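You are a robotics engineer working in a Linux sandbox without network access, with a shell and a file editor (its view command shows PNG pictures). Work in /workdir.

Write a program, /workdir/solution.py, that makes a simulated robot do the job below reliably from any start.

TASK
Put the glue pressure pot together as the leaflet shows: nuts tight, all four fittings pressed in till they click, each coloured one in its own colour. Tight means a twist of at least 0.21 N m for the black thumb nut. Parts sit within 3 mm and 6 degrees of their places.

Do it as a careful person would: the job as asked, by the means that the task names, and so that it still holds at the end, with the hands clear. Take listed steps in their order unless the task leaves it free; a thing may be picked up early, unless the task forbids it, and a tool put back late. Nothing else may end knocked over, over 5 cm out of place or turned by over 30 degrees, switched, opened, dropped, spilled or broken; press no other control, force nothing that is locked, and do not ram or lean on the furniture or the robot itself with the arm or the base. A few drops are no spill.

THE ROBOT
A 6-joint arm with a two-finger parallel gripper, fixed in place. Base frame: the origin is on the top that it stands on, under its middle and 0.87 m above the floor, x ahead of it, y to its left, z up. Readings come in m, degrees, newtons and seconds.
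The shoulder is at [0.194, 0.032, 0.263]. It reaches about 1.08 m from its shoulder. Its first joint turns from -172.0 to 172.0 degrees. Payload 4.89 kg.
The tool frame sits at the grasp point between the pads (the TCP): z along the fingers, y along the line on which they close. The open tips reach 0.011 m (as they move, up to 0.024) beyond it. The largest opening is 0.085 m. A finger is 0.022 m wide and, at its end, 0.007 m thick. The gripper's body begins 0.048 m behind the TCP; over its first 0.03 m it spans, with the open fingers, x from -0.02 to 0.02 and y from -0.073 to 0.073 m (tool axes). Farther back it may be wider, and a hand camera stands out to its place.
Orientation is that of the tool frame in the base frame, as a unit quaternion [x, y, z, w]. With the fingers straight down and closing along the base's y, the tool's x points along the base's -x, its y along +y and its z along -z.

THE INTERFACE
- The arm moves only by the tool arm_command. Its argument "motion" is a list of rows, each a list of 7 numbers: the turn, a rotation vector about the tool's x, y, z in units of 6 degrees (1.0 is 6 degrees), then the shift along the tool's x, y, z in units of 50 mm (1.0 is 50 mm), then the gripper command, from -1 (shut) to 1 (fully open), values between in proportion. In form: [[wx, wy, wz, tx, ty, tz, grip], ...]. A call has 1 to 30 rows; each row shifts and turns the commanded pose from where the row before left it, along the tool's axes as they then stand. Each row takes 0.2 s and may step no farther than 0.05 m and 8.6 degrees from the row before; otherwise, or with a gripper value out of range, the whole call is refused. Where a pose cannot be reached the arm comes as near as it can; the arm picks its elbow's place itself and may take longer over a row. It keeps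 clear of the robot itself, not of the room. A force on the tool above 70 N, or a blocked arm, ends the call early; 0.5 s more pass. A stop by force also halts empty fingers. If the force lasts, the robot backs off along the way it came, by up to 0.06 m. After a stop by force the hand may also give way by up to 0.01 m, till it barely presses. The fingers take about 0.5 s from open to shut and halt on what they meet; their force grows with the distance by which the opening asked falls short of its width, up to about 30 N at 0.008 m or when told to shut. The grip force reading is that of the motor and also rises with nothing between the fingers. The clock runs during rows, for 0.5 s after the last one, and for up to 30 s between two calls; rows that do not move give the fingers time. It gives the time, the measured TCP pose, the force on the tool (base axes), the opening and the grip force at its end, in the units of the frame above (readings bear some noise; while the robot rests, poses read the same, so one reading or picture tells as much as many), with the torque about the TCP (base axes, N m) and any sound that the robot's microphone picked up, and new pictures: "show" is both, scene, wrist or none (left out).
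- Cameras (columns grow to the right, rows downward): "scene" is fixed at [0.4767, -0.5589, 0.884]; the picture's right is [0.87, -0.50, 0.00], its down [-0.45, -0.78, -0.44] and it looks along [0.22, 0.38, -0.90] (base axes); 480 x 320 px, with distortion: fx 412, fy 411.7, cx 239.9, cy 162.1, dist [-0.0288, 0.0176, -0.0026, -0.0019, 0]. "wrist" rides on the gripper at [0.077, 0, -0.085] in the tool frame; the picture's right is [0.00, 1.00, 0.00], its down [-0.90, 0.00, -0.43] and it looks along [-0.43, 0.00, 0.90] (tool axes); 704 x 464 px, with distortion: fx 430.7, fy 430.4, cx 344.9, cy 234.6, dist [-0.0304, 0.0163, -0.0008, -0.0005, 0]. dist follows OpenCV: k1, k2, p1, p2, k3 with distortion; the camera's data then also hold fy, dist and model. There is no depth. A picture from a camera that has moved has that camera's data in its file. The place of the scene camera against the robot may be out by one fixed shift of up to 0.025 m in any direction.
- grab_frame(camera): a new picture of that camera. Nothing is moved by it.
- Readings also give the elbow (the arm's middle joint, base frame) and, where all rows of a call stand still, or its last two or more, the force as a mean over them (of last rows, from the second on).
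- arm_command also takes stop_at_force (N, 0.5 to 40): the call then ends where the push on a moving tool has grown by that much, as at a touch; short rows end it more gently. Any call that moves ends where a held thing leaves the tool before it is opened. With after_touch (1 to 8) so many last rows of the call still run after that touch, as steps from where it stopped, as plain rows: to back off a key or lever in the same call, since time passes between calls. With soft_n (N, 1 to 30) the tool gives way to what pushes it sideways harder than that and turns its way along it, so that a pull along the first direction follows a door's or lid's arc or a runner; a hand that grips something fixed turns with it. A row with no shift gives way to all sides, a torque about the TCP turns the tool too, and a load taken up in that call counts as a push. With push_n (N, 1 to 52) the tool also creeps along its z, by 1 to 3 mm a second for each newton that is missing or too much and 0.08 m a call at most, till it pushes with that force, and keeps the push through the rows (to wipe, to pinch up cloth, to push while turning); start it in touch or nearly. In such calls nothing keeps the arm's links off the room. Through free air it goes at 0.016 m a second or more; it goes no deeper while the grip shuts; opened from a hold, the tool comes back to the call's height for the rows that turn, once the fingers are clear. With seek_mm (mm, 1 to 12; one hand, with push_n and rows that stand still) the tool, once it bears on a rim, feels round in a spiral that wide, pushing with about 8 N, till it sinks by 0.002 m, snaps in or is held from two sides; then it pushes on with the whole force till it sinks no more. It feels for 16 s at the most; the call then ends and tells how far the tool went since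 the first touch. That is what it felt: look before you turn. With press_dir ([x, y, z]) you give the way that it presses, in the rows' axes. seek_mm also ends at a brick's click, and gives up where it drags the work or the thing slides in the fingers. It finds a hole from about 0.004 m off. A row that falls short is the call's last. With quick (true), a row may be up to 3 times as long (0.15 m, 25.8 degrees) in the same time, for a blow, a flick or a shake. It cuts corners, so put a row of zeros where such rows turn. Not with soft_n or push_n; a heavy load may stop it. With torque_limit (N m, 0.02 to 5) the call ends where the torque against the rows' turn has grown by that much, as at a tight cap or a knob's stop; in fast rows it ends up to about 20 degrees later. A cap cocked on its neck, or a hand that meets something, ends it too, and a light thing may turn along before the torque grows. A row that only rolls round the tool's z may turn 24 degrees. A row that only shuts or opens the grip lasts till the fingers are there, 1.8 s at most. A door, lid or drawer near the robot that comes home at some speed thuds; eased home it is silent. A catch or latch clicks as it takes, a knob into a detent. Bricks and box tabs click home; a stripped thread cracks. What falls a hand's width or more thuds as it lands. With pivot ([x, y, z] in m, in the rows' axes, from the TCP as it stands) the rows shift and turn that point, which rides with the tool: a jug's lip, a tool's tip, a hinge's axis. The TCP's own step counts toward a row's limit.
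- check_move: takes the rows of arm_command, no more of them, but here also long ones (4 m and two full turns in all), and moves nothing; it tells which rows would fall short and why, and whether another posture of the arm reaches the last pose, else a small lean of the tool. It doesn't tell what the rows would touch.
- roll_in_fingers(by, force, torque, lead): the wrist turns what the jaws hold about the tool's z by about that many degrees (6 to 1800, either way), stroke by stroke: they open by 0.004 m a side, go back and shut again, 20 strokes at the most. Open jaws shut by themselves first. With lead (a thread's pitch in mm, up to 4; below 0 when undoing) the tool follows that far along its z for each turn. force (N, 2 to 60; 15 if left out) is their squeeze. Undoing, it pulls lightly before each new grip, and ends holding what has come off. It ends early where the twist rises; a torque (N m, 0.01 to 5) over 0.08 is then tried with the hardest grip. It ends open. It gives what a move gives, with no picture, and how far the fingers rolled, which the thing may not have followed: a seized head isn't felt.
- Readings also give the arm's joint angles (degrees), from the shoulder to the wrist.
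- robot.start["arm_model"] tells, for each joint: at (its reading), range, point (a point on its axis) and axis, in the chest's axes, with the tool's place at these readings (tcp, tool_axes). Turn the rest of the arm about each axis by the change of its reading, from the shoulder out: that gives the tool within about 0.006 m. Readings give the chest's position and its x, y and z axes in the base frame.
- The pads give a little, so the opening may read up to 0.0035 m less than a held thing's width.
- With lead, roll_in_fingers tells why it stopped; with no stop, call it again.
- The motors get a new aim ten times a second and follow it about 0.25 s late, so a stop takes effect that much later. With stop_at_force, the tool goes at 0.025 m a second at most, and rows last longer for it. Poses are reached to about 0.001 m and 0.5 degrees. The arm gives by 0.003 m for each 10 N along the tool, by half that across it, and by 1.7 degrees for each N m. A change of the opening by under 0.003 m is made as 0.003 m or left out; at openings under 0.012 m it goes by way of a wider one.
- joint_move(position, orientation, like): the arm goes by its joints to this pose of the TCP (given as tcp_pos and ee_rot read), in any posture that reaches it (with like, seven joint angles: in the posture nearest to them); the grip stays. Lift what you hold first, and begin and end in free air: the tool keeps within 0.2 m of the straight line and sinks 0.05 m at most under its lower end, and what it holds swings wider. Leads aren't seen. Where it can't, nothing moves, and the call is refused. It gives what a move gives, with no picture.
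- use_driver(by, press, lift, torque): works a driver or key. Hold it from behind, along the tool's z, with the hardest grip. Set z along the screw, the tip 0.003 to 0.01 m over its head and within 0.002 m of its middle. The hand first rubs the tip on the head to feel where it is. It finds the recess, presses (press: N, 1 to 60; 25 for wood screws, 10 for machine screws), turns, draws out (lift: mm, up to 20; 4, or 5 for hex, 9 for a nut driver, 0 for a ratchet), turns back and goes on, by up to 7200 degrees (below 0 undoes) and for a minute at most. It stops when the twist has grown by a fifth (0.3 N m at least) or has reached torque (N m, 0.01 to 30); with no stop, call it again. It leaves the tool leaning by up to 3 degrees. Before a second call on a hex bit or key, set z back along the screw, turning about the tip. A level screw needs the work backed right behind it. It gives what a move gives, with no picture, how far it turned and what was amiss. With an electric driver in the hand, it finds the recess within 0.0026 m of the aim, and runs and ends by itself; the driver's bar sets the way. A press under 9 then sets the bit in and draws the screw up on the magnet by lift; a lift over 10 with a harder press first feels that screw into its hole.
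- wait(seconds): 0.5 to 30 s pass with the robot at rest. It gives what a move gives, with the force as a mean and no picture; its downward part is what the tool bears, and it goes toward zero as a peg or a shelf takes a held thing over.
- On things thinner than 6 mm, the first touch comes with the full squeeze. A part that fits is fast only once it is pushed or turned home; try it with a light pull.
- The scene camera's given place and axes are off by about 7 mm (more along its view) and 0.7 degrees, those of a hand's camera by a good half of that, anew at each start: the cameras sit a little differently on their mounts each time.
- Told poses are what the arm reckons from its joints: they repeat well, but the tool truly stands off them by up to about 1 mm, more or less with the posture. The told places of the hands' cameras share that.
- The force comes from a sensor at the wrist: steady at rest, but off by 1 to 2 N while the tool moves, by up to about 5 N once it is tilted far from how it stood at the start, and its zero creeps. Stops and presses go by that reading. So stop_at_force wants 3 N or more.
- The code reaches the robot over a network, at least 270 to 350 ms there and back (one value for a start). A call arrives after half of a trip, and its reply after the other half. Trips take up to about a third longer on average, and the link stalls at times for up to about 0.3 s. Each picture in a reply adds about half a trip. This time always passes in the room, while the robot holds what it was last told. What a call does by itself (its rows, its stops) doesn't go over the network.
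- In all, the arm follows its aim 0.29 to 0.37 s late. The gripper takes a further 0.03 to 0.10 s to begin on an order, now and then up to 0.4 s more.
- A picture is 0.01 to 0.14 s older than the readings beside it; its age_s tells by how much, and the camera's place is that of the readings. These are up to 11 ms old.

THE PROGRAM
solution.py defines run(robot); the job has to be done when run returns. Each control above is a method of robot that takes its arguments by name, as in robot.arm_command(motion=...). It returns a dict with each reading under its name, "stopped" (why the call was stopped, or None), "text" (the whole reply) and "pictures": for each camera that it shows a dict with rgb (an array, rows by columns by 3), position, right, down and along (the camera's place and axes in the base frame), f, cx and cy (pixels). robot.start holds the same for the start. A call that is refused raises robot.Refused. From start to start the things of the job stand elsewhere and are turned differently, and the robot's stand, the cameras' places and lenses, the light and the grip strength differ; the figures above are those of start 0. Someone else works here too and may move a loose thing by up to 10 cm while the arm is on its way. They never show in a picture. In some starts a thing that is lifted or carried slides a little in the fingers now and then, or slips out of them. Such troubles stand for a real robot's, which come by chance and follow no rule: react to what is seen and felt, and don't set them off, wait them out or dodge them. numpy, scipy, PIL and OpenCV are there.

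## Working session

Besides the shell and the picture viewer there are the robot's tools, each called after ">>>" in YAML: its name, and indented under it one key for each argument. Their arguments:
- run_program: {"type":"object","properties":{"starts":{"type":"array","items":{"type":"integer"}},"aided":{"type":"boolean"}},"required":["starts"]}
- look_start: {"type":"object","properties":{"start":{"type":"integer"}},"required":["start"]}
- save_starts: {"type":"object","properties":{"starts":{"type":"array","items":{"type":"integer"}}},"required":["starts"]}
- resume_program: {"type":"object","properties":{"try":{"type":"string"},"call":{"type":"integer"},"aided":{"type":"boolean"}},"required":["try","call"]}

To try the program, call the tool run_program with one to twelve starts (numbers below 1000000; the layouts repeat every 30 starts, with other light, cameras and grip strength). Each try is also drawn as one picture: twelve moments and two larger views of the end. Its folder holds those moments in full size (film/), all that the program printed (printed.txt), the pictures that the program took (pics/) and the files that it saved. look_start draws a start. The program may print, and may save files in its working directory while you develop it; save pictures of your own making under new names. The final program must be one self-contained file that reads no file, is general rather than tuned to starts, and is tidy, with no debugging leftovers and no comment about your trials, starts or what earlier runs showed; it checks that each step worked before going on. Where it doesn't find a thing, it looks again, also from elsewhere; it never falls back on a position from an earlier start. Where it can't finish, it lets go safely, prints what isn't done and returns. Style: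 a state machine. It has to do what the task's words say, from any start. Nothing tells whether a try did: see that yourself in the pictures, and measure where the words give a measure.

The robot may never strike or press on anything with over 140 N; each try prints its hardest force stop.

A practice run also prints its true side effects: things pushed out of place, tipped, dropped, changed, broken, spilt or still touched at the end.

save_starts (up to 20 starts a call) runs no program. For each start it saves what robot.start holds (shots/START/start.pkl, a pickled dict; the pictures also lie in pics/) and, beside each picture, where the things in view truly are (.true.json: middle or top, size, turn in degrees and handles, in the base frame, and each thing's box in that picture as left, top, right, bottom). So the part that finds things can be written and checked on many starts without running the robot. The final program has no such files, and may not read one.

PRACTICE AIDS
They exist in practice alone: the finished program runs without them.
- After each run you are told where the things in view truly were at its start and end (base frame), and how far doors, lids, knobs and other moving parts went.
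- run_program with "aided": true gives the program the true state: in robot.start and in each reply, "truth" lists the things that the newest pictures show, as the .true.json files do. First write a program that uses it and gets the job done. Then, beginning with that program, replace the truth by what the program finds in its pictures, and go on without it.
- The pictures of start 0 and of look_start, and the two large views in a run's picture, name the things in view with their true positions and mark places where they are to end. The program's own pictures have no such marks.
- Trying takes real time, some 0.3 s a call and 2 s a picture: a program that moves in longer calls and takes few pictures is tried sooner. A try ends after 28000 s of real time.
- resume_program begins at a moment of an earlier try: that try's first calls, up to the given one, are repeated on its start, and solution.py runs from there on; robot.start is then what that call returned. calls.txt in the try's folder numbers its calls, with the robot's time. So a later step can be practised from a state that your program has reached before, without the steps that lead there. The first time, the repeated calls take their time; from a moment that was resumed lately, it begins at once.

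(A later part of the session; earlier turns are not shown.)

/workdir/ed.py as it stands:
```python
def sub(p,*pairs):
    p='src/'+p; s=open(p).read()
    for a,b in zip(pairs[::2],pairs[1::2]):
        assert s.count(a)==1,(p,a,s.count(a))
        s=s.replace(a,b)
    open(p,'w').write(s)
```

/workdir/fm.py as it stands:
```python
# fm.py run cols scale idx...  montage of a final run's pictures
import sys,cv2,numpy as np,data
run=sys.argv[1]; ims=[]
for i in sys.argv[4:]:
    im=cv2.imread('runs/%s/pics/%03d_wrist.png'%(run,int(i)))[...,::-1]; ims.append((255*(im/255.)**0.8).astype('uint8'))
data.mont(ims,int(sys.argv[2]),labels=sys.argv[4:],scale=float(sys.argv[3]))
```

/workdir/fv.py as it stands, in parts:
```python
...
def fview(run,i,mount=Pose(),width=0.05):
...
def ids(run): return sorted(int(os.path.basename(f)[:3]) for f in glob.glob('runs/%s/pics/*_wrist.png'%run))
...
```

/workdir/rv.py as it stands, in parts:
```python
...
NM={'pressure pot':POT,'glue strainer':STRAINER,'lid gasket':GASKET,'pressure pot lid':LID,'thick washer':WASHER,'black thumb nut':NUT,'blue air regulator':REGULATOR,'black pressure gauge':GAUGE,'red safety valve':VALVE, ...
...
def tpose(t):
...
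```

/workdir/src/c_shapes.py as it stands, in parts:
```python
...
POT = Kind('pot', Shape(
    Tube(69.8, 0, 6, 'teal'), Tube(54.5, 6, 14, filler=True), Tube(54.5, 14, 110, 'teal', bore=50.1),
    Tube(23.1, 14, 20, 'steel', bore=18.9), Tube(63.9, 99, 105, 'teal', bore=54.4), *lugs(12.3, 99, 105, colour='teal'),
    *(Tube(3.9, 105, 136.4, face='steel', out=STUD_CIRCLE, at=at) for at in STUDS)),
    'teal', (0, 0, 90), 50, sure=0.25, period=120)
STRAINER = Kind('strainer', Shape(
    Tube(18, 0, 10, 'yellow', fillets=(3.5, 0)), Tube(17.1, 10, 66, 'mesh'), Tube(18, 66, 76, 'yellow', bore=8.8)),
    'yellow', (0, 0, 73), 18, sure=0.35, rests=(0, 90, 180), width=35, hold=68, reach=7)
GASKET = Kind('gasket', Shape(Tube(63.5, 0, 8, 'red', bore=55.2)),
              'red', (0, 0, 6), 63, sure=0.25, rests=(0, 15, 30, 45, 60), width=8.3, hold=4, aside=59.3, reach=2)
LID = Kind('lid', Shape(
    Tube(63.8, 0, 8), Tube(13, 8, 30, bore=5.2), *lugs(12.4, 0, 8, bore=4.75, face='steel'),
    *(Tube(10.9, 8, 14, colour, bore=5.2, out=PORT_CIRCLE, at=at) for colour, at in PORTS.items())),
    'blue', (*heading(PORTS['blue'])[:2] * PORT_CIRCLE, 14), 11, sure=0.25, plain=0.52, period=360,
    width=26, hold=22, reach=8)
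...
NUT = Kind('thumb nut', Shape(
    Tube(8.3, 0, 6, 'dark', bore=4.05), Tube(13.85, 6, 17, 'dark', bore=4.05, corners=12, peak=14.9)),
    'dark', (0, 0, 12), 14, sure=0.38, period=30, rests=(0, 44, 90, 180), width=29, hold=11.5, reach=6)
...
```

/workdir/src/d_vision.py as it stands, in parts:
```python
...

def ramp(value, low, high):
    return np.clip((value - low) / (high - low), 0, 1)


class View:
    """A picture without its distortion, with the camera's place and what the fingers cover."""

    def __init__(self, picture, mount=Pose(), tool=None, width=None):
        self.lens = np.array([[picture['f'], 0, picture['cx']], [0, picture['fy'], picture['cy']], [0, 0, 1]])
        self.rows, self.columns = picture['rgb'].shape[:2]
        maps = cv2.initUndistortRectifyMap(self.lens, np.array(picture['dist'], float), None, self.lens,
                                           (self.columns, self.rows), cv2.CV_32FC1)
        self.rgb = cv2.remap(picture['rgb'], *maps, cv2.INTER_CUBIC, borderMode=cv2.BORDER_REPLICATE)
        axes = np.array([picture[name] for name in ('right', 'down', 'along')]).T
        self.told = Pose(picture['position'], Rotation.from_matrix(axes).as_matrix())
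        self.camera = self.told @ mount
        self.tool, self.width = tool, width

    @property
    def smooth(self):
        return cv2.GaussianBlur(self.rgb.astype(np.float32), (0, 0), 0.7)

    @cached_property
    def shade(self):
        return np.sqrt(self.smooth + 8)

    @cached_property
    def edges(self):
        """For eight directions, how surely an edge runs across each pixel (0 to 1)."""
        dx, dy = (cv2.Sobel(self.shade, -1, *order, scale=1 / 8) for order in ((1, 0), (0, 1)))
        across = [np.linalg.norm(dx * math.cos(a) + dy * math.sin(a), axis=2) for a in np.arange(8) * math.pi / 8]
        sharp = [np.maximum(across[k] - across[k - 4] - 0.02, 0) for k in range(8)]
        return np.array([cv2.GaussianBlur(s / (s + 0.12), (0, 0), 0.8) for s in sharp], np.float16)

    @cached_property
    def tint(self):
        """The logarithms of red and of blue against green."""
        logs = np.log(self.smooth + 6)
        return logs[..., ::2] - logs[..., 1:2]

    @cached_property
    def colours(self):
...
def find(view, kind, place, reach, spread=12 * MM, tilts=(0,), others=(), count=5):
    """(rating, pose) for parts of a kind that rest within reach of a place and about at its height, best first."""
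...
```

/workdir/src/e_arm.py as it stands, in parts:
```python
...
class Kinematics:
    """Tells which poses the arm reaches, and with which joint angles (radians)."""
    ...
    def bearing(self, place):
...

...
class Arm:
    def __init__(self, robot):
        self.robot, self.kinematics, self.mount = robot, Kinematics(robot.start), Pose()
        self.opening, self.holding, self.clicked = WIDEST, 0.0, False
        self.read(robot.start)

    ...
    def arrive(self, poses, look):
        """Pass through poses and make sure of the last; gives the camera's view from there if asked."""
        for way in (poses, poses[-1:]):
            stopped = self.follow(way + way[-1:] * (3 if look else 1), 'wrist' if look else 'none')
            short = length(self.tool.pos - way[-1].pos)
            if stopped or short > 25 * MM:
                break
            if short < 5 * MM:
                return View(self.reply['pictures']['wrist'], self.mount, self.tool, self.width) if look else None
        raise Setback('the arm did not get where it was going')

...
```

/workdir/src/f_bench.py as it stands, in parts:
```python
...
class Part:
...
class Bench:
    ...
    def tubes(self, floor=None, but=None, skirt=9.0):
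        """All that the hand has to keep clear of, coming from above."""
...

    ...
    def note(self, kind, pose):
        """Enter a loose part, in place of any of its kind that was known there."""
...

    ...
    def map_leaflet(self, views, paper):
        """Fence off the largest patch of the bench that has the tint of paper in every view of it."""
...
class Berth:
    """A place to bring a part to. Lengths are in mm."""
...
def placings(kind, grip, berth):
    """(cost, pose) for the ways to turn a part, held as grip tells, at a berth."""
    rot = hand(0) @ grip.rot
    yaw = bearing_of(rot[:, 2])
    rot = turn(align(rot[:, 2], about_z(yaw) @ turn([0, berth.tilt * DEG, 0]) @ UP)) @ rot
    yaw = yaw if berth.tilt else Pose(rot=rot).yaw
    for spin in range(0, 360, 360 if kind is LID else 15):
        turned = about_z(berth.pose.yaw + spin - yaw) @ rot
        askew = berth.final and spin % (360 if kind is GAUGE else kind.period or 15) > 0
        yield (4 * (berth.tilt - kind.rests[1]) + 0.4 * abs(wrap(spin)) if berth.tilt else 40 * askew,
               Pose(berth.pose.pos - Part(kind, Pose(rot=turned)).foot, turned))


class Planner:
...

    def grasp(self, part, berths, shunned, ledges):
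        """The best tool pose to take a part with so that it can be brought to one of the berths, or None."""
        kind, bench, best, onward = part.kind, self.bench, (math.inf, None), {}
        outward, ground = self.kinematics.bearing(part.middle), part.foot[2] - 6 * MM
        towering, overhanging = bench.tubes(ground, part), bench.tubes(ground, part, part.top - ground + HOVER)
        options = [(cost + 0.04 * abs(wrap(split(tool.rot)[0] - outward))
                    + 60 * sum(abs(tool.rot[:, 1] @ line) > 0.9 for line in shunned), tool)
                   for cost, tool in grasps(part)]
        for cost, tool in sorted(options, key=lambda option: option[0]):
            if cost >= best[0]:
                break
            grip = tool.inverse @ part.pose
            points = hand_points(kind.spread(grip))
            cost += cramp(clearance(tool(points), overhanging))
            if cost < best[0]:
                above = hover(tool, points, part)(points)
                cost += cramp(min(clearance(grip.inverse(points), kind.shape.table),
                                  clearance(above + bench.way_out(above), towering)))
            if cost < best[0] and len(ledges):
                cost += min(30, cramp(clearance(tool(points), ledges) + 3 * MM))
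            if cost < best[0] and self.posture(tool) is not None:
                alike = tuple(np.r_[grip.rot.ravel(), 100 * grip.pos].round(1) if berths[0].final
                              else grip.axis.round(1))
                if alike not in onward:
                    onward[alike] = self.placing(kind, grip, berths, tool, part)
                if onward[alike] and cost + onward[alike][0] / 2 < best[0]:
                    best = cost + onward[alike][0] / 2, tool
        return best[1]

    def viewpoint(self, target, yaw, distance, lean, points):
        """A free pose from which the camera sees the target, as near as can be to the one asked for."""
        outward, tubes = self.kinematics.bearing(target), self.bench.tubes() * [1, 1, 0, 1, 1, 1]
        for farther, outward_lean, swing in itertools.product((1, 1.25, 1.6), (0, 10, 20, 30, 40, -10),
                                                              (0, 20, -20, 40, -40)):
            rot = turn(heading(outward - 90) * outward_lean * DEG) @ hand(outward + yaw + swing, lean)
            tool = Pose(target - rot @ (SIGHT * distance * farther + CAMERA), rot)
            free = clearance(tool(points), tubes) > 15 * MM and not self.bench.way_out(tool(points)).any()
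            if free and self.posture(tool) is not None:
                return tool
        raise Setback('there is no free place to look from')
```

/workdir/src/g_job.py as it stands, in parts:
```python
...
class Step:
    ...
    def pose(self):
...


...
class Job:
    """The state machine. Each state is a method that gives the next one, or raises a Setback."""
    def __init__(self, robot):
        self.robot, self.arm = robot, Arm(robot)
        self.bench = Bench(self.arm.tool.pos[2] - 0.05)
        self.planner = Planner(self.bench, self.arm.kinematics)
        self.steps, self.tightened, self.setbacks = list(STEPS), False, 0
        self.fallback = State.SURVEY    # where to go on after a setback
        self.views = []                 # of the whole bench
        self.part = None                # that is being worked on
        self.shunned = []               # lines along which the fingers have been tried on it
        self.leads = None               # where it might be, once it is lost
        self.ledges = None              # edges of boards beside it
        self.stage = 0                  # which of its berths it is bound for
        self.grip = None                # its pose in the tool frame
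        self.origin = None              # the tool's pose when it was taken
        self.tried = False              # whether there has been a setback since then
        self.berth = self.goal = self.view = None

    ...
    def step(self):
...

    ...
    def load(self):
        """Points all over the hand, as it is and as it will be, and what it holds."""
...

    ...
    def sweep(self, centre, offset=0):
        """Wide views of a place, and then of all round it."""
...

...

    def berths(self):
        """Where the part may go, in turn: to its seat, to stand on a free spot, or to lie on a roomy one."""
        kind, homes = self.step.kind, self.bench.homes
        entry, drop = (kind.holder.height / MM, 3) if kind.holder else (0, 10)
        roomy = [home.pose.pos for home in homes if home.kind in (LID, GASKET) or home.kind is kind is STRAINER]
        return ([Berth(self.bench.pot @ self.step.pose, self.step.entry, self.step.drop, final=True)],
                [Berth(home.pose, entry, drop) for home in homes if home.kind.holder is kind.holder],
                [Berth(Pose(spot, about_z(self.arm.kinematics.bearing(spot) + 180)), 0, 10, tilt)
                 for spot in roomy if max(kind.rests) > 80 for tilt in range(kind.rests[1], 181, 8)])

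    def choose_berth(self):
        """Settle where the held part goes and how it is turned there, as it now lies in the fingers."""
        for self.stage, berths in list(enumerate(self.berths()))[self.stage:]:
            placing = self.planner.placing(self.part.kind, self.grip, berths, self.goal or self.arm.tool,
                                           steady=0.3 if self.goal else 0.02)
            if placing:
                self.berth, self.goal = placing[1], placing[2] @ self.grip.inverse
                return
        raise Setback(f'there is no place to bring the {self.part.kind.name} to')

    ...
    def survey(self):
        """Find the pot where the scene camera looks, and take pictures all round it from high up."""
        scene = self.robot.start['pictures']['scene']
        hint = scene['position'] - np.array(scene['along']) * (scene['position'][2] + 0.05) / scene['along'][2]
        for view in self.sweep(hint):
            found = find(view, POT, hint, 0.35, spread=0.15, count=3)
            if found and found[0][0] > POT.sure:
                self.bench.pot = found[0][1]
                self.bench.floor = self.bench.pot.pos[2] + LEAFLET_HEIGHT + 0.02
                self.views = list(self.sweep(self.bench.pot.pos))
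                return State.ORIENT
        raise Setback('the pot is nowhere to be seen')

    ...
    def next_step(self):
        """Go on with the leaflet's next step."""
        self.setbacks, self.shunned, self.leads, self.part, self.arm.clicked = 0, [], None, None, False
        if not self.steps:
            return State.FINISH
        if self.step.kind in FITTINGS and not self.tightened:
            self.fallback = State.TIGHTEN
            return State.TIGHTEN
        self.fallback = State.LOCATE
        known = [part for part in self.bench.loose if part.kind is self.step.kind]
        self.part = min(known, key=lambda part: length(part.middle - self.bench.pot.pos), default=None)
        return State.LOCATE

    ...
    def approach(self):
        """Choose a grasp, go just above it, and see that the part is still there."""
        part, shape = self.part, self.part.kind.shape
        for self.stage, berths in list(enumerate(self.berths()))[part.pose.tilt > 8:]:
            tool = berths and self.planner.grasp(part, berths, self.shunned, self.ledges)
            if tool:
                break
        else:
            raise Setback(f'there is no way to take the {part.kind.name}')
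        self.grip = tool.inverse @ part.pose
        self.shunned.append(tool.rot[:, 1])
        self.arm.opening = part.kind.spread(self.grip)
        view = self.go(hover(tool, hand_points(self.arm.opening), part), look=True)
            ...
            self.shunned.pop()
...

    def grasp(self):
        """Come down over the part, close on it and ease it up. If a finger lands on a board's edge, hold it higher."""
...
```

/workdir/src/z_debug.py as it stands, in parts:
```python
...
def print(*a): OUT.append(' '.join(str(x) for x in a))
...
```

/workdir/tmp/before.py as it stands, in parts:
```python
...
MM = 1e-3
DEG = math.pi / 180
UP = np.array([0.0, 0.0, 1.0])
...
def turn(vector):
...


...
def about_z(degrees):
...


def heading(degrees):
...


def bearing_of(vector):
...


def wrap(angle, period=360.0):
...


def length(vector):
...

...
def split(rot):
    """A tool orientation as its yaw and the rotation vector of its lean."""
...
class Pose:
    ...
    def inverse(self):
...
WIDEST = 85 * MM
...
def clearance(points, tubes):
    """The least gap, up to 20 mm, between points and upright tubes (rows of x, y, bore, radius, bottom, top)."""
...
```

```bash
cd /workdir && export OMP_NUM_THREADS=1 OPENBLAS_NUM_THREADS=1 && python - <<'E'
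from ed import sub
sub('d_vision.py',
'''def ramp(value, low, high):''','''MAT_TINT = np.array([-0.26, -0.17], np.float32)


def ramp(value, low, high):''',
'''    def __init__(self, picture, mount=Pose(), tool=None, width=None):''','''    def __init__(self, picture, mount=Pose(), tool=None, width=None, cast=0.0):''',
'''        self.tool, self.width = tool, width
''','''        self.tool, self.width, self.cast = tool, width, cast
''',
'''    @cached_property
    def tint(self):
        """The logarithms of red and of blue against green."""
        logs = np.log(self.smooth + 6)
        return logs[..., ::2] - logs[..., 1:2]
''','''    @property
    def raw_tint(self):
        """The logarithms of red and of blue against green."""
        logs = np.log(self.smooth + 6)
        return logs[..., ::2] - logs[..., 1:2]

    @cached_property
    def tint(self):
        return self.raw_tint - self.cast

    def balance(self):
        """The colour cast of the light and the camera, as the green mat tells it if enough of that shows."""
        tint = self.raw_tint
        green = (tint[..., 0] < -0.05) & (self.smooth[..., 1] > 30)
        return np.median(tint[green], axis=0) - MAT_TINT if green.mean() > 0.1 else self.cast
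''')
sub('e_arm.py',
'''        self.robot, self.kinematics, self.mount = robot, Kinematics(robot.start), Pose()
''','''        self.robot, self.kinematics = robot, Kinematics(robot.start)
        self.mount, self.cast = Pose(), 0.0     # how the camera is off in its place and in its colours
''',
'''                return View(self.reply['pictures']['wrist'], self.mount, self.tool, self.width) if look else None
''','''                picture = self.reply['pictures']['wrist'] if look else None
                return picture and View(picture, self.mount, self.tool, self.width, self.cast)
''')
sub('g_job.py',
'''        for view in self.sweep(hint):
            found''','''        for view in self.sweep(hint):
            view.cast = self.arm.cast = view.balance()
            found''')
E
ls runs/032_start71/pics | grep wrist.png | cut -d_ -f1 | tr '\n' ' '; python fm.py 032_start71 6 0.42 $(ls runs/032_start71/pics | grep wrist.png | cut -d_ -f1 | sed -n '19,54p')
```

```text
000 001 002 004 005 007 008 010 011 013 017 018 020 022 024 026 028 029 031 032 037 041 042 044 047 048 049 051 056 057 063 065 066 067 068 070 075 076 081 082 083 084 086 087 092 093 097 099 100 101 102 103 108 109 113 114 116 117 118 119 124 125 129 130 132 133 134 135 140 141 145 146 147 149 150 151 156 159 160 161 162 163 164 167 173 174 178 179 180 181 182 184 190 191 196 197 198 199 200 201 206 207 
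```

View /workdir/tmp/o.png

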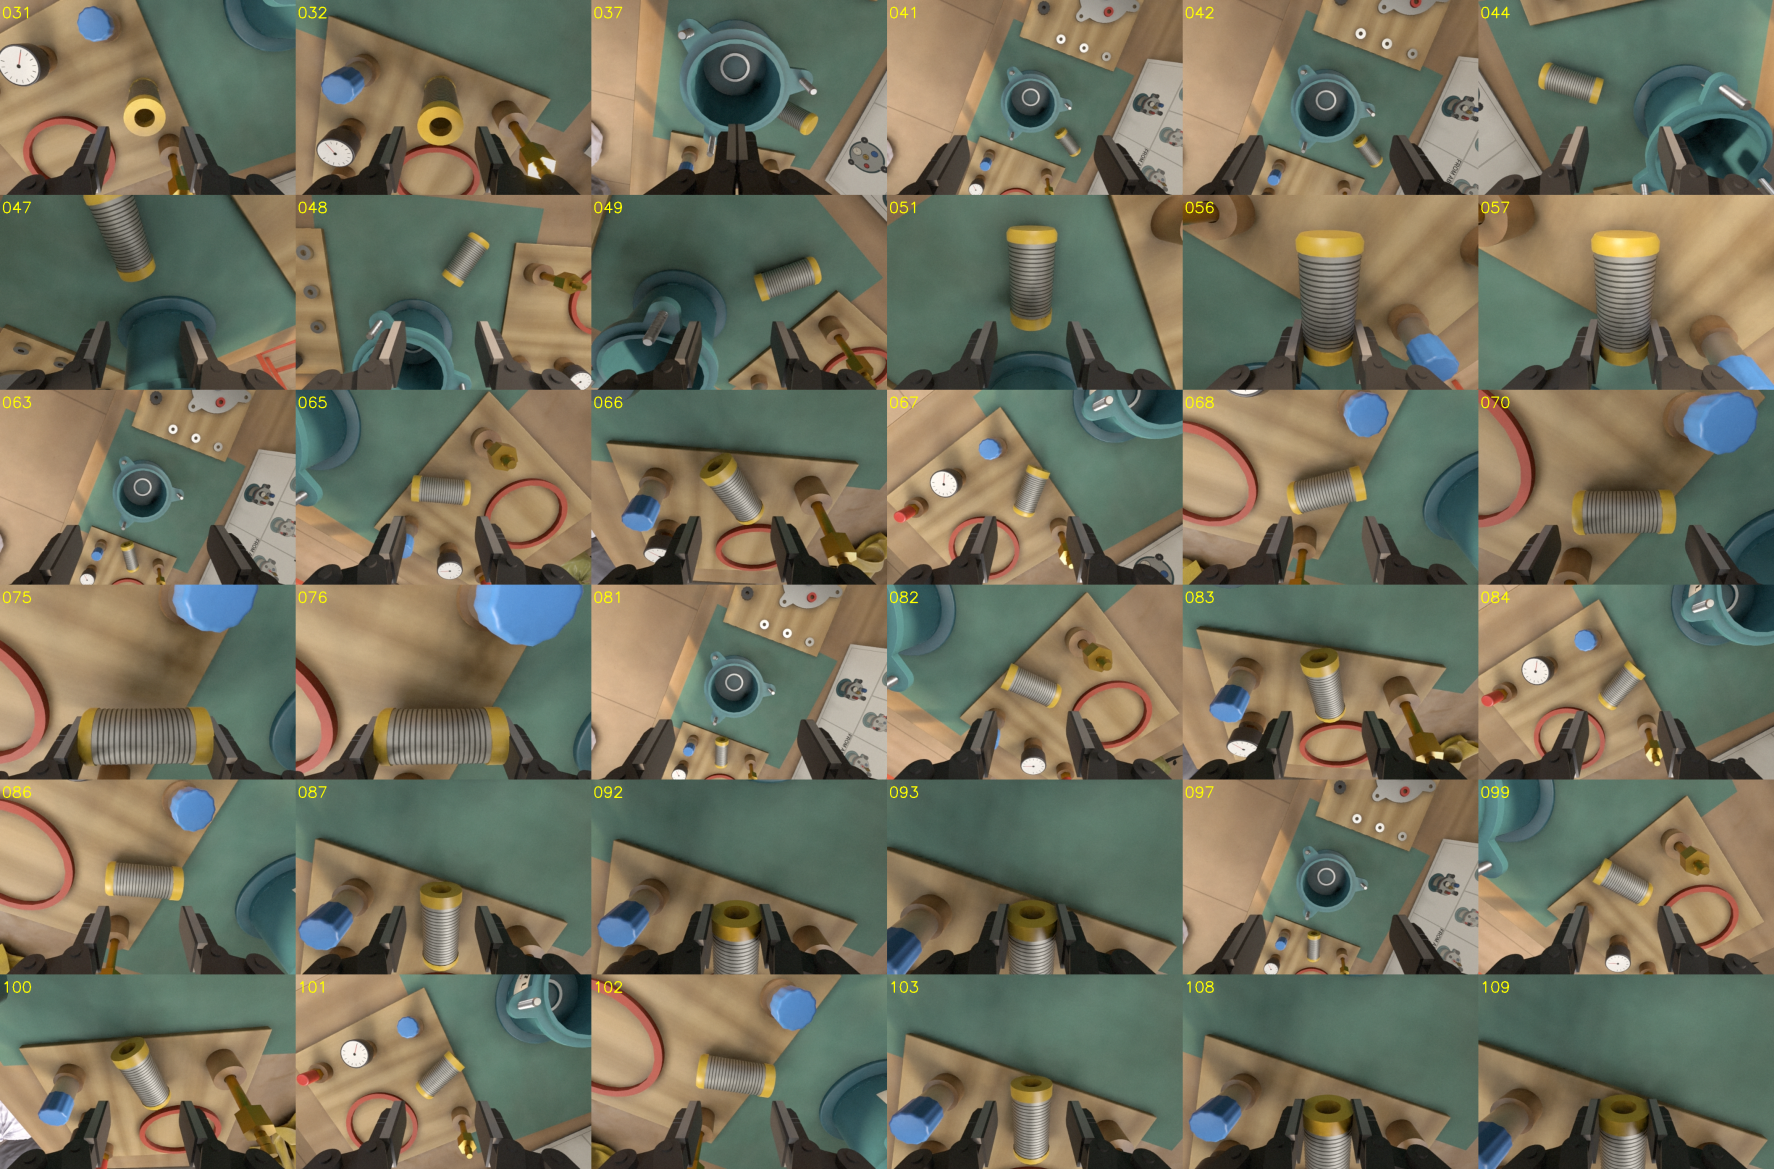

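```bash
cd /workdir && export OMP_NUM_THREADS=1 OPENBLAS_NUM_THREADS=1 && cat t_plan.py | head -50; cat t_str.py | head -30; grep -h -A12 "^search    strainer" runs/02[0-3]*/out.txt | grep -E "^approach  strainer" | cut -c1-150 | head -40
```

```text
import sys,json,pickle,time
exec(''.join(open(f).read() for f in sorted(__import__('glob').glob('src/[a-g]_*.py'))))
NM={'pressure pot':POT,'glue strainer':STRAINER,'lid gasket':GASKET,'pressure pot lid':LID,'thick washer':WASHER,'black thumb nut':NUT,'blue air regulator':REGULATOR,'black pressure gauge':GAUGE,'red safety valve':VALVE,'brass riser pipe':RISER}
class R: Refused=KeyError
def world(s):
    r=R(); r.start=pickle.load(open('shots/%d/start.pkl'%s,'rb')); j=Job(r); b=j.bench; b.floor=-0.122
    for t in json.load(open('shots/%d/pics/000_scene.true.json'%s))['things']:
        if t['name'] not in NM: continue
        k=NM[t['name']]; p=np.array(t['centre']); p[2]=t['foot_top_z'][0]; p+=heading(t['yaw']-90)*{POT:.0095,LID:.012}.get(k,0); P=Pose(p,about_z(t['yaw']))
        if k is POT: b.pot=P
        else: b.note(k,P)
    b.homes=list(b.loose); return j
def plan(j,part):
    b=j.bench; t0=time.time()
    for stage in range(part.pose.tilt>8,3):
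        berths=j.berths()[stage]; tool=j.planner.grasp(part,berths,[])
        if tool: break
    else: return 'NONE %.1fs'%(time.time()-t0),None,None
    grip=tool.inverse@part.pose; c,berth,pose=j.planner.placing(part.kind,grip,berths,tool,part); g=pose@grip.inverse
    c1=clearance(tool(hand_points(part.kind.spread(grip))),b.tubes(-0.2,part)); c2=clearance((g+UP*berth.drop*MM)(hand_points(part.kind.loosened(grip))),b.tubes(but=part))
    return '%s s%d%s y%.0f l%.0f c%.0f>y%.0f l%.0f c%.0f d%.0f %.1fs'%(part.kind.name.split()[-1][:4],stage,'e'*int(abs(grip.axis[1])>.7),split(tool.rot)[0],slant(tool.rot),c1/MM,split(g.rot)[0],slant(g.rot),c2/MM,wrap(pose.yaw-b.pot.yaw,part.kind.period or (360 if part.kind is GAUGE else 1)),time.time()-t0),berth,pose
if __name__=='__main__':
  for s in map(int,sys.argv[1:]):
    j=world(s); b=j.bench; o=[]
    while j.steps:
        part=min([p for p in b.loose if p.kind is j.step.kind],key=lambda p:length(p.middle-b.pot.pos))
        o.append(plan(j,part)[0]); b.loose.remove(part); st=j.steps.pop(0); b.fitted.append(Part(st.kind,st.pose+UP*(-0.0078*(st.kind is NUT))))
    print(s,' | '.join(o))
from rv import *
import rv
run='021_start12';L=load(run); M=mount_of(run,L)
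t=truths(L[32],STRAINER)[0]; pot=tpose(truths(L[32],POT)[0]); others=[(POT.shape,pot)]
views=[mk(L[i],M) for i in (32,35,38)]
rot=about_z(91)@turn([0,86*DEG,0]); P=Pose(np.array(t['centre'])-rot@STRAINER.shape.middle,rot)
rot=about_z(271)@turn([0,94*DEG,0]); Q=Pose(np.array(t['centre'])-rot@STRAINER.shape.middle,rot)
for X in (P,Q):
    r,p=triangulate(views,STRAINER,X,others); print('%.2f'%r,p.tilt,[round(v.credit(STRAINER,p,others),2) for v in views])
    if X is P: ims=[overlay(v,[(STRAINER.shape,p)],sc=3,half=80) for v in views]
r,p=identify(views,Part(STRAINER,Q),True,others); print(r,p.tilt,bearing_of(p.axis),(p(STRAINER.shape.middle)-t['centre'])/MM)
cv2.imwrite('tmp/o.png',np.concatenate(ims,1)[...,::-1])
for run in ['021_start%d'%k for k in (5,7,10,11,12,19)]:
    L=load(run); M=mount_of(run,L); ids=[i for i,e in enumerate(L[:25]) if e['tag']=='locate' and e['reply']['pictures']][:2]
    views=[mk(L[i],M) for i in ids]; tp=tpose(truths(L[ids[0]],STRAINER)[0])
    r,p=identify(views,Part(STRAINER,tp+[.002,0,0]),False,[]); r2,p2=triangulate(views,STRAINER,tp.turned(np.array([np.pi,0,0]),tp(STRAINER.shape.middle)),[])
    print(run,'%.2f'%r,((p.pos-tp.pos)/MM).round(1),'upside down %.2f'%r2)
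approach  strainer #31 t193 c0.2 s0.68 [ 0.806 -0.302 -0.092] err [ 1.1 -0.5  0.4] tilt 0/0 yaw 49 stage 0 yaw -23 lean 0
approach  strainer #33 t220 c0.5 s0.64 [ 0.795 -0.304 -0.092] err [-0.   0.4 -0.4] tilt 0/0 yaw 43 stage 0 yaw -23 lean 0
approach  strainer #38 t216 c1.7  
approach  strainer #35 t239 c0.5 s0.74 [ 0.811 -0.295 -0.092] err [-0.  -0.7 -0.5] tilt 0/0 yaw 47 stage 0 yaw -37 lean 0
approach  strainer #36 t229 c0.6 s0.69 [ 0.782 -0.297 -0.092] err [ 0.1 -1.1  0.3] tilt 0/0 yaw 42 stage 0 yaw -23 lean 0
approach  strainer #37 t234 c0.6 s0.76 [ 0.773 -0.307 -0.092] err [ 0.4  0.9 -0.3] tilt 0/0 yaw 45 stage 0 yaw -37 lean 0
approach  strainer #37 t236 c0.7 s0.73 [ 0.788 -0.303 -0.094] err [-0.3 -0.2 -1.6] tilt 0/0 yaw 45 stage 0 yaw -22 lean 4
```

```bash
cd /workdir && export OMP_NUM_THREADS=1 OPENBLAS_NUM_THREADS=1 && cat > wd.py <<'E'
# offline worlds with the leaflet fence
from fv import *
class R: Refused=KeyError
RUNS={}
for r in sorted(os.listdir('runs')):
    if r>='020' and r[:3] not in ('025','026','030') and r!='032_start69' and os.path.exists('runs/%s/pics/001_wrist.png'%r): RUNS[int(r.split('start')[1])%30]=r
def world(s):
    r=R(); r.start=pickle.load(open('shots/%d/start.pkl'%s,'rb')); j=Job(r); b=j.bench; b.floor=-0.122
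    T=json.load(open('shots/%d/pics/000_scene.true.json'%s))['things']+json.load(open('shots/%d/pics/000_wrist.true.json'%s))['things']
    for t in T:
        if t['name'] not in NM: continue
        k=NM[t['name']]; p=np.array(t['centre']); p[2]=t['foot_top_z'][0]; p+=heading(t['yaw']-90)*{POT:.0095,LID:.012}.get(k,0); P=Pose(p,about_z(t['yaw']))
        if k is POT: b.pot=P
        else: b.note(k,P)
    b.homes=list(b.loose); f='tmp/leaf_%d.npy'%s
    if not os.path.exists(f):
        V=[fview(RUNS[s],i,width=WIDEST) for i in ids(RUNS[s])[1:10]]; c=V[0].balance()
        for v in V: v.cast=c
        b.map_leaflet(V,np.array([0.07,-0.09])); np.save(f,b.leaflet)
    b.leaflet=np.load(f); return j
def lying(kind,spot,yaw,tilt=None):
    rot=about_z(yaw)@turn([0,(tilt or [t for t in kind.rests if t>40][0])*DEG,0]); return Pose(spot-Part(kind,Pose(rot=rot)).foot,rot)
def upto(j,kind):
    b=j.bench
    while j.step.kind is not kind:
        part=min([p for p in b.loose if p.kind is j.step.kind],key=lambda p:length(p.middle-b.pot.pos))
        b.loose.remove(part); st=j.steps.pop(0); b.fitted.append(Part(st.kind,st.pose+UP*(-0.0078*(st.kind is NUT))))
    part=min([p for p in b.loose if p.kind is kind],key=lambda p:length(p.middle-b.pot.pos)); b.loose.remove(part); return part
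E
cat > t_up.py <<'E'
from wd import *
for s in map(int,sys.argv[1:]):
    j=world(s); b=j.bench; home=upto(j,STRAINER); K=j.arm.kinematics; print('layout',s,'leaflet',len(b.leaflet),'pot',b.pot.pos.round(3),'bearing %.0f'%K.bearing(b.pot.pos))
    spots=[('home',home.pose.pos)]+[('gasket',h.pose.pos) for h in b.homes if h.kind is GASKET]+[('mat%d'%a,b.pot.pos+0.135*heading(K.bearing(b.pot.pos)+a)) for a in (60,90,120,150,180,210,240,270,300)]
    for name,spot in spots:
        row='';t0=time.time()
        for yaw in range(0,360,30):
            part=Part(STRAINER,lying(STRAINER,spot,K.bearing(spot)+180+yaw))
            if clearance(part.pose(STRAINER.shape.hull),b.tubes(-0.2))<0.003: row+=' x'; continue
            b.loose.append(part); tool=j.planner.grasp(part,j.berths()[1],[],np.zeros((0,6))); b.loose.remove(part)
            row+=' #' if tool else ' .'
        print('%-8s'%name,spot.round(2),row,'%.1fs'%((time.time()-t0)/12),flush=True)
E
(python t_up.py 11 > tmp/f1.txt 2>&1 &); python t_up.py 28; sleep 5; cat tmp/f1.txt
```

```text
layout 28 leaflet 527 pot [ 0.751 -0.256 -0.13 ] bearing -20
home     [ 0.85 -0.36 -0.12]  . . # # . . . . . . . . 1.5s
gasket   [ 0.98 -0.42 -0.12]  # # # . . . . . . . . # 2.0s
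mat60    [ 0.86 -0.17 -0.13]  x . x . . . x . x . . . 0.9s
mat90    [ 0.8  -0.13 -0.13]  # . . . . . . . . . # # 1.6s
mat120   [ 0.73 -0.12 -0.13]  # # . . . . . . . # # # 2.0s
mat150   [ 0.67 -0.15 -0.13]  # # # . . . . # # # # # 1.7s
mat180   [ 0.62 -0.21 -0.13]  # # # # . . . . # # # # 1.4s
mat210   [ 0.62 -0.28 -0.13]  # # # # # # . . . . # # 1.5s
mat240   [ 0.65 -0.34 -0.13]  # # # # # # # . . . . # 1.7s
mat270   [ 0.7  -0.38 -0.13]  # # # # # # # . . . . . 1.5s
mat300   [ 0.77 -0.39 -0.13]  x # # x x x x . . x x x 0.4s
layout 11 leaflet 457 pot [ 0.689 -0.242 -0.13 ] bearing -21
home     [ 0.86 -0.34 -0.12]  . . # # . . . . . . # # 1.7s
gasket   [ 0.99 -0.4  -0.12]  # # # . . . . . . . . # 2.1s
mat60    [ 0.79 -0.16 -0.13]  . . . . # # # # . # # # 1.6s
mat90    [ 0.74 -0.12 -0.13]  # . . . . # # # . # # # 1.5s
mat120   [ 0.67 -0.11 -0.13]  # # . . . . . # # # # # 1.6s
mat150   [ 0.6  -0.14 -0.13]  x x # . x x x x # # x x 0.6s
mat180   [ 0.56 -0.19 -0.13]  # # # # . . . . # # # # 1.6s
mat210   [ 0.56 -0.26 -0.13]  # # # # # # . . . . # # 1.5s
mat240   [ 0.58 -0.33 -0.13]  # # # # # # # . . . . # 1.6s
mat270   [ 0.64 -0.37 -0.13]  # # # # # # # # . . . . 1.7s
```

```bash
cd /workdir && export OMP_NUM_THREADS=1 OPENBLAS_NUM_THREADS=1 && python - <<'E'
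from ed import sub
sub('f_bench.py',
'''    for spin in range(0, 360, 360 if kind is LID else 15):''','''    for spin in range(0, 360, 360 if kind is LID or berth.tilt else 15):''',
'''        yield (4 * (berth.tilt - kind.rests[1]) + 0.4 * abs(wrap(spin)) if berth.tilt else 40 * askew,''',
'''        yield (4 * (berth.tilt - kind.rests[1]) if berth.tilt else 40 * askew,''',
'''    def grasp(self, part, berths, shunned, ledges):''','''    def grasp(self, part, berths, shunned=(), ledges=()):''',
'''    def viewpoint(self, target, yaw, distance, lean, points):''','''    def beds(self, part, spots, berths):
        """The spots and yaws to lay a part down with, so that it can be taken from there to one of the berths."""
        def will_do(spot, yaw):
            rot = about_z(yaw) @ turn([0, part.kind.rests[1] * DEG, 0])
            part.pose = Pose(spot - Part(part.kind, Pose(rot=rot)).foot, rot)
            return self.grasp(part, berths) is not None

        present, yaws = part.pose, range(0, 360, 30)
        good = [(spot, [yaw for yaw in yaws if will_do(spot, yaw)]) for spot in spots]
        part.pose = present
        return [Pose(spot, about_z(yaw + 15)) for spot, some in good for yaw in some if (yaw + 30) % 360 in some]

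    def viewpoint(self, target, yaw, distance, lean, points):''')
sub('g_job.py',
'''    def berths(self):
        """Where the part may go, in turn: to its seat, to stand on a free spot, or to lie on a roomy one."""
        kind, homes = self.step.kind, self.bench.homes
        entry, drop = (kind.holder.height / MM, 3) if kind.holder else (0, 10)
        roomy = [home.pose.pos for home in homes if home.kind in (LID, GASKET) or home.kind is kind is STRAINER]
        return ([Berth(self.bench.pot @ self.step.pose, self.step.entry, self.step.drop, final=True)],
                [Berth(home.pose, entry, drop) for home in homes if home.kind.holder is kind.holder],
                [Berth(Pose(spot, about_z(self.arm.kinematics.bearing(spot) + 180)), 0, 10, tilt)
                 for spot in roomy if max(kind.rests) > 80 for tilt in range(kind.rests[1], 181, 8)])
''','''    def berths(self, stage):
        """Where the part may go: to its seat (stage 0), to stand on a free spot (1), or to lie on a roomy one (2)."""
        kind, homes = self.step.kind, self.bench.homes
        if stage == 0:
            return [Berth(self.bench.pot @ self.step.pose, self.step.entry, self.step.drop, final=True)]
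        if stage == 1:
            entry, drop = (kind.holder.height / MM, 3) if kind.holder else (0, 10)
            return [Berth(home.pose, entry, drop) for home in homes if home.kind.holder is kind.holder]
        if not self.beds and max(kind.rests) > 80:
            roomy = (STRAINER, GASKET) if kind is STRAINER else (LID, GASKET)
            self.beds = self.planner.beds(self.part, [home.pose.pos for home in homes if home.kind in roomy],
                                          self.berths(1))
        return [Berth(bed, 0, 10, tilt) for bed in self.beds for tilt in range(kind.rests[1], 181, 8)]
''',
'''        for self.stage, berths in list(enumerate(self.berths()))[self.stage:]:
            placing = self.planner.placing(self.part.kind, self.grip, berths, self.goal or self.arm.tool,
''','''        for self.stage in range(self.stage, 3):
            placing = self.planner.placing(self.part.kind, self.grip, self.berths(self.stage),
                                           self.goal or self.arm.tool, steady=0.3 if self.goal else 0.02)
''',
'''                                           steady=0.3 if self.goal else 0.02)
            if placing:''','''            if placing:''',
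'''        for self.stage, berths in list(enumerate(self.berths()))[part.pose.tilt > 8:]:
            tool = berths and''','''        for self.stage in range(int(part.pose.tilt > 8), 3):
            berths = self.berths(self.stage)
            tool = berths and''',
'''        self.stage = 0                  # which of its berths it is bound for
''','''        self.beds = []                  # poses to lay it down in, if it can't be stood up from where it lies
        self.stage = 0                  # which of its berths it is bound for
''',
'''        self.setbacks, self.shunned, self.leads, self.part, self.arm.clicked = 0, [], None, None, False
''','''        self.setbacks, self.arm.clicked = 0, False
        self.shunned, self.beds, self.leads, self.part = [], [], None, None
''')
E
cat > t_up2.py <<'E'
# chains of regrasps from random lying poses
from wd import *
rng=np.random.default_rng(int(sys.argv[1])); N=int(sys.argv[2])
for a in sys.argv[3:]:
    s,name=a.split(':'); kind=[k for k in NM.values() if k.name.endswith(name)][0]
    j=world(int(s)); b=j.bench; home=upto(j,kind); K=j.arm.kinematics; out=[]; t0=time.time()
    j.part=Part(kind,home.pose); j.berths(2); print(a,'beds',[(tuple(p.pos[:2].round(2).tolist()),round(p.yaw)) for p in j.beds][::1] if len(j.beds)<9 else len(j.beds),'%.0fs'%(time.time()-t0),flush=True)
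    while len(out)<N:
        spot=b.pot.pos+rng.uniform(0.095,0.16)*heading(rng.uniform(0,360)); tilt=rng.choice([t for t in kind.rests if t>40]+[kind.rests[1]]*2)
        if (spot-b.pot.pos)[:2]@heading(-45)[:2]>0.11: spot[2]=-0.122
        part=Part(kind,lying(kind,spot,rng.uniform(0,360),tilt))
        if clearance(part.pose(kind.shape.hull),b.tubes(-0.2,skirt=0))<0.002: continue
        b.loose.append(part); j.part=part; row='t%d:'%tilt
        for n in range(4):
            for stage in (1,2):
                berths=j.berths(stage); tool=berths and j.planner.grasp(part,berths)
                if tool: break
            else: row+='X(r%.0f a%.0f)'%(length((spot-b.pot.pos)[:2])/MM,wrap(bearing_of(spot-b.pot.pos)-K.bearing(b.pot.pos))); break
            row+=str(stage)
            if stage==1: break
            c,berth,pose=j.planner.placing(kind,tool.inverse@part.pose,berths,tool,part)
            part.pose=lying(kind,berth.pose.pos+np.r_[rng.normal(size=2)*0.004,0],berth.pose.yaw+rng.normal()*7)
        b.loose.remove(part); out.append(row)
    print('   ',' '.join(out),'%.0fs'%(time.time()-t0),flush=True)
E
(timeout 500 python t_up2.py 1 10 11:strainer 0:strainer 6:strainer 13:strainer > tmp/f1.txt 2>&1 &); timeout 500 python t_up2.py 2 10 28:strainer 2:strainer 7:strainer 22:strainer; sleep 20; cat tmp/f1.txt
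```

```text
28:strainer beds [((0.98, -0.42), 165), ((0.98, -0.42), -165)] 43s
    t180:21 t90:21 t180:21 t90:1 t90:1 t90:21 t180:21 t180:21 t90:1 t90:21 88s
2:strainer beds [((0.98, -0.41), 165), ((0.98, -0.41), -165)] 42s
    t90:21 t180:21 t90:X(r149 a59) t180:21 t180:X(r95 a72) t180:21 t90:1 t180:21 t180:X(r131 a-55) t90:1 84s
7:strainer beds [((0.85, -0.35), -135), ((0.98, -0.41), 165), ((0.98, -0.41), -165)] 46s
    t90:21 t180:21 t180:21 t90:1 t90:1 t90:1 t90:1 t90:21 t90:21 t90:X(r126 a82) 79s
22:strainer beds [((0.85, -0.35), -135), ((0.98, -0.41), 165), ((0.98, -0.41), -165)] 47s
    t90:X(r113 a9) t90:1 t180:21 t90:21 t90:1 t90:1 t90:1 t90:21 t90:21 t180:21 76s
11:strainer beds [((0.86, -0.34), -135), ((0.99, -0.4), 165), ((0.99, -0.4), -165)] 46s
    t90:21 t90:21 t90:1 t180:21 t90:1 t90:1 t180:21 t90:21 t90:21 t90:21 79s
0:strainer beds [((0.85, -0.35), -135), ((0.98, -0.41), 165), ((0.98, -0.41), -165)] 44s
    t90:21 t90:21 t90:21 t180:21 t90:1 t90:21 t90:21 t90:1 t90:1 t180:21 79s
6:strainer beds [((0.85, -0.35), -135), ((0.98, -0.41), 165), ((0.98, -0.41), -165)] 44s
    t90:1 t180:21 t90:21 t180:21 t180:X(r105 a6) t90:X(r120 a9) t90:1 t90:1 t90:21 t90:21 83s
13:strainer beds [((0.85, -0.35), -135), ((0.98, -0.41), 165), ((0.98, -0.41), -165)] 48s
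    t90:1 t90:1 t90:1 t90:1 t90:1 t180:21 t180:21 t90:21 t90:1 t90:21 76s
```

```bash
cd /workdir && export OMP_NUM_THREADS=1 OPENBLAS_NUM_THREADS=1 && cat > t_up3.py <<'E'
from wd import *
kind=STRAINER
for s in map(int,sys.argv[1:]):
    j=world(s); b=j.bench; home=upto(j,kind); K=j.arm.kinematics; j.part=Part(kind,home.pose); B=j.berths(2)
    free=[Berth(Pose(h.pose.pos,about_z(y)),0,10,90) for h in b.homes if h.kind in (STRAINER,GASKET) for y in range(0,360,15)]
    for r,a in ((0.105,-25),(0.11,0),(0.125,-15),(0.1,25)):
        spot=b.pot.pos+r*heading(K.bearing(b.pot.pos)+a); row=''
        if (spot-b.pot.pos)[:2]@heading(-45)[:2]>0.11: spot[2]=-0.122
        for yaw in range(0,360,45):
            part=Part(kind,lying(kind,spot,yaw))
            if clearance(part.pose(kind.shape.hull),b.tubes(-0.2,skirt=0))<0.002: row+=' -'; continue
            b.loose.append(part); row+=' '+('b' if j.planner.grasp(part,B) else 'f' if j.planner.grasp(part,free) else 'X'); b.loose.remove(part)
        print(s,r,a,row,flush=True)
E
(timeout 550 python t_up2.py 3 8 11:washer 0:nut 6:pipe 13:regulator 2:gauge 7:valve > tmp/f1.txt 2>&1 &); timeout 550 python t_up3.py 6 22 28; sleep 100; cat tmp/f1.txt
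```

```text
6 0.105 -25  - X - - - X b -
6 0.11 0  - X X - - X X -
6 0.125 -15  - - b b - - b X
6 0.1 25  - - b - - - b -
22 0.105 -25  - b - - - b b -
22 0.11 0  - b b - - b b -
22 0.125 -15  b b b b b b b b
22 0.1 25  - - b - - - b -
28 0.105 -25  - X - - X X b -
28 0.11 0  - X X - - X X -
28 0.125 -15  b b b b b b b b
28 0.1 25  - - b - - - b -
11:washer beds 11 39s
    t90:21 t90:21 t90:21 t90:21 t90:1 t90:21 t90:21 t90:21 63s
0:nut beds 13 28s
    t90:1 t44:1 t44:1 t44:1 t180:21 t90:21 t180:21 t44:1 42s
6:pipe beds 15 24s
    t86:X(r141 a37) t86:1 t86:1 t86:1 t86:X(r108 a-75) t86:21 t86:X(r131 a-10) t86:21 37s
13:regulator beds 14 35s
    t88:1 t88:1 t88:21 t88:21 t88:21 t88:21 t88:1 t88:21 55s
2:gauge beds 18 43s
```

```bash
cd /workdir && export OMP_NUM_THREADS=1 OPENBLAS_NUM_THREADS=1 && cat tmp/f1.txt | tail -4; cat > t_cast2.py <<'E'
from fv import *
runs={}
for r in sorted(os.listdir('runs')):
    if r>='017' and r[:3] not in ('025','026','030') and os.path.exists('runs/%s/pics/001_wrist.png'%r): runs[int(r.split('start')[1])]=r
def things(n):
    T=json.load(open('shots/%d/pics/000_scene.true.json'%(n%30)))['things']; return [t for t in T if t['name'] in NM]
def view(r,i,gain,cast=0.0):
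    v=fview(r,i,width=WIDEST); v.rgb=(v.rgb*np.array(gain)).clip(0,255).astype('uint8'); v.cast=cast; return v
part=int(sys.argv[1])
jobs=[(n,(1,1,1)) for n in sorted(runs)]+[(69,(.92,1,1.08)),(62,(.92,1,1.1)),(14,(1.08,1,.9)),(68,(1.1,1,.92)),(26,(1.08,.95,1.08)),(13,(.94,1.04,.92))]
for n,gain in jobs[part::2]:
    r=runs[n]; pot=tpose([t for t in things(n) if t['name']=='pressure pot'][0]); out=[]
    for wb in (0,1):
        v=view(r,1,gain); v.cast=v.balance() if wb else 0.0
        F=find(v,POT,np.r_[v.camera.pos[:2]*0+[0.69,-0.17],-0.05],0.35,spread=0.15,count=3); out.append('%.2f%s'%(F[0][0],'' if length(F[0][1].pos-pot.pos)<0.03 else '!'))
    print(n,'' if gain==(1,1,1) else gain,*out,end=' | ',flush=True)
E
(timeout 550 python t_cast2.py 0 > tmp/f2.txt 2>&1 &); timeout 550 python t_cast2.py 1; sleep 15; echo; cat tmp/f2.txt
```

```text
13:regulator beds 14 35s
    t88:1 t88:1 t88:21 t88:21 t88:21 t88:21 t88:1 t88:21 55s
2:gauge beds 18 43s
    t57:1 t57:1 t180:21 t57:21 t180:21 t180:21 t57:1 t57:1 85s
1  0.62 0.66 | 3  0.67 0.67 | 5  0.56 0.64 | 7  0.66 0.70 | 9  0.59 0.62 | 11  0.66 0.64 | 13  0.60 0.65 | 15  0.63 0.66 | 17  0.65 0.63 | 19  0.65 0.64 | 23  0.66 0.68 | 25  0.60 0.65 | 27  0.61 0.62 | 29  0.56 0.57 | 41  0.64 0.66 | 43  0.65 0.68 | 45  0.66 0.69 | 47  0.65 0.63 | 49  0.53 0.51 | 51  0.33 0.62 | 53  0.60 0.64 | 55  0.62 0.70 | 57  0.54 0.56 | 59  0.66 0.64 | 61  0.68 0.71 | 63  0.66 0.69 | 65  0.65 0.65 | 
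0  0.62 0.62 | 2  0.64 0.65 | 4  0.65 0.66 | 6  0.63 0.64 | 8  0.60 0.61 | 10  0.59 0.60 | 12  0.62 0.64 | 14  0.54 0.62 | 16  0.66 0.65 | 18  0.61 0.64 | 22  0.58 0.57 | 24  0.55 0.58 | 26  0.59 0.71 | 28  0.66 0.66 | 40  0.53 0.60 | 42  0.64 0.67 | 44  0.59 0.62 | 46  0.61 0.62 | 48  0.61 0.62 | 50  0.57 0.66 | 52  0.65 0.68 | 54  0.60 0.61 | 56  0.65 0.64 | 58  0.62 0.63 | 60  0.56 0.60 | 62  0.14! 0.67 | 64  0.62 0.65 | 
```

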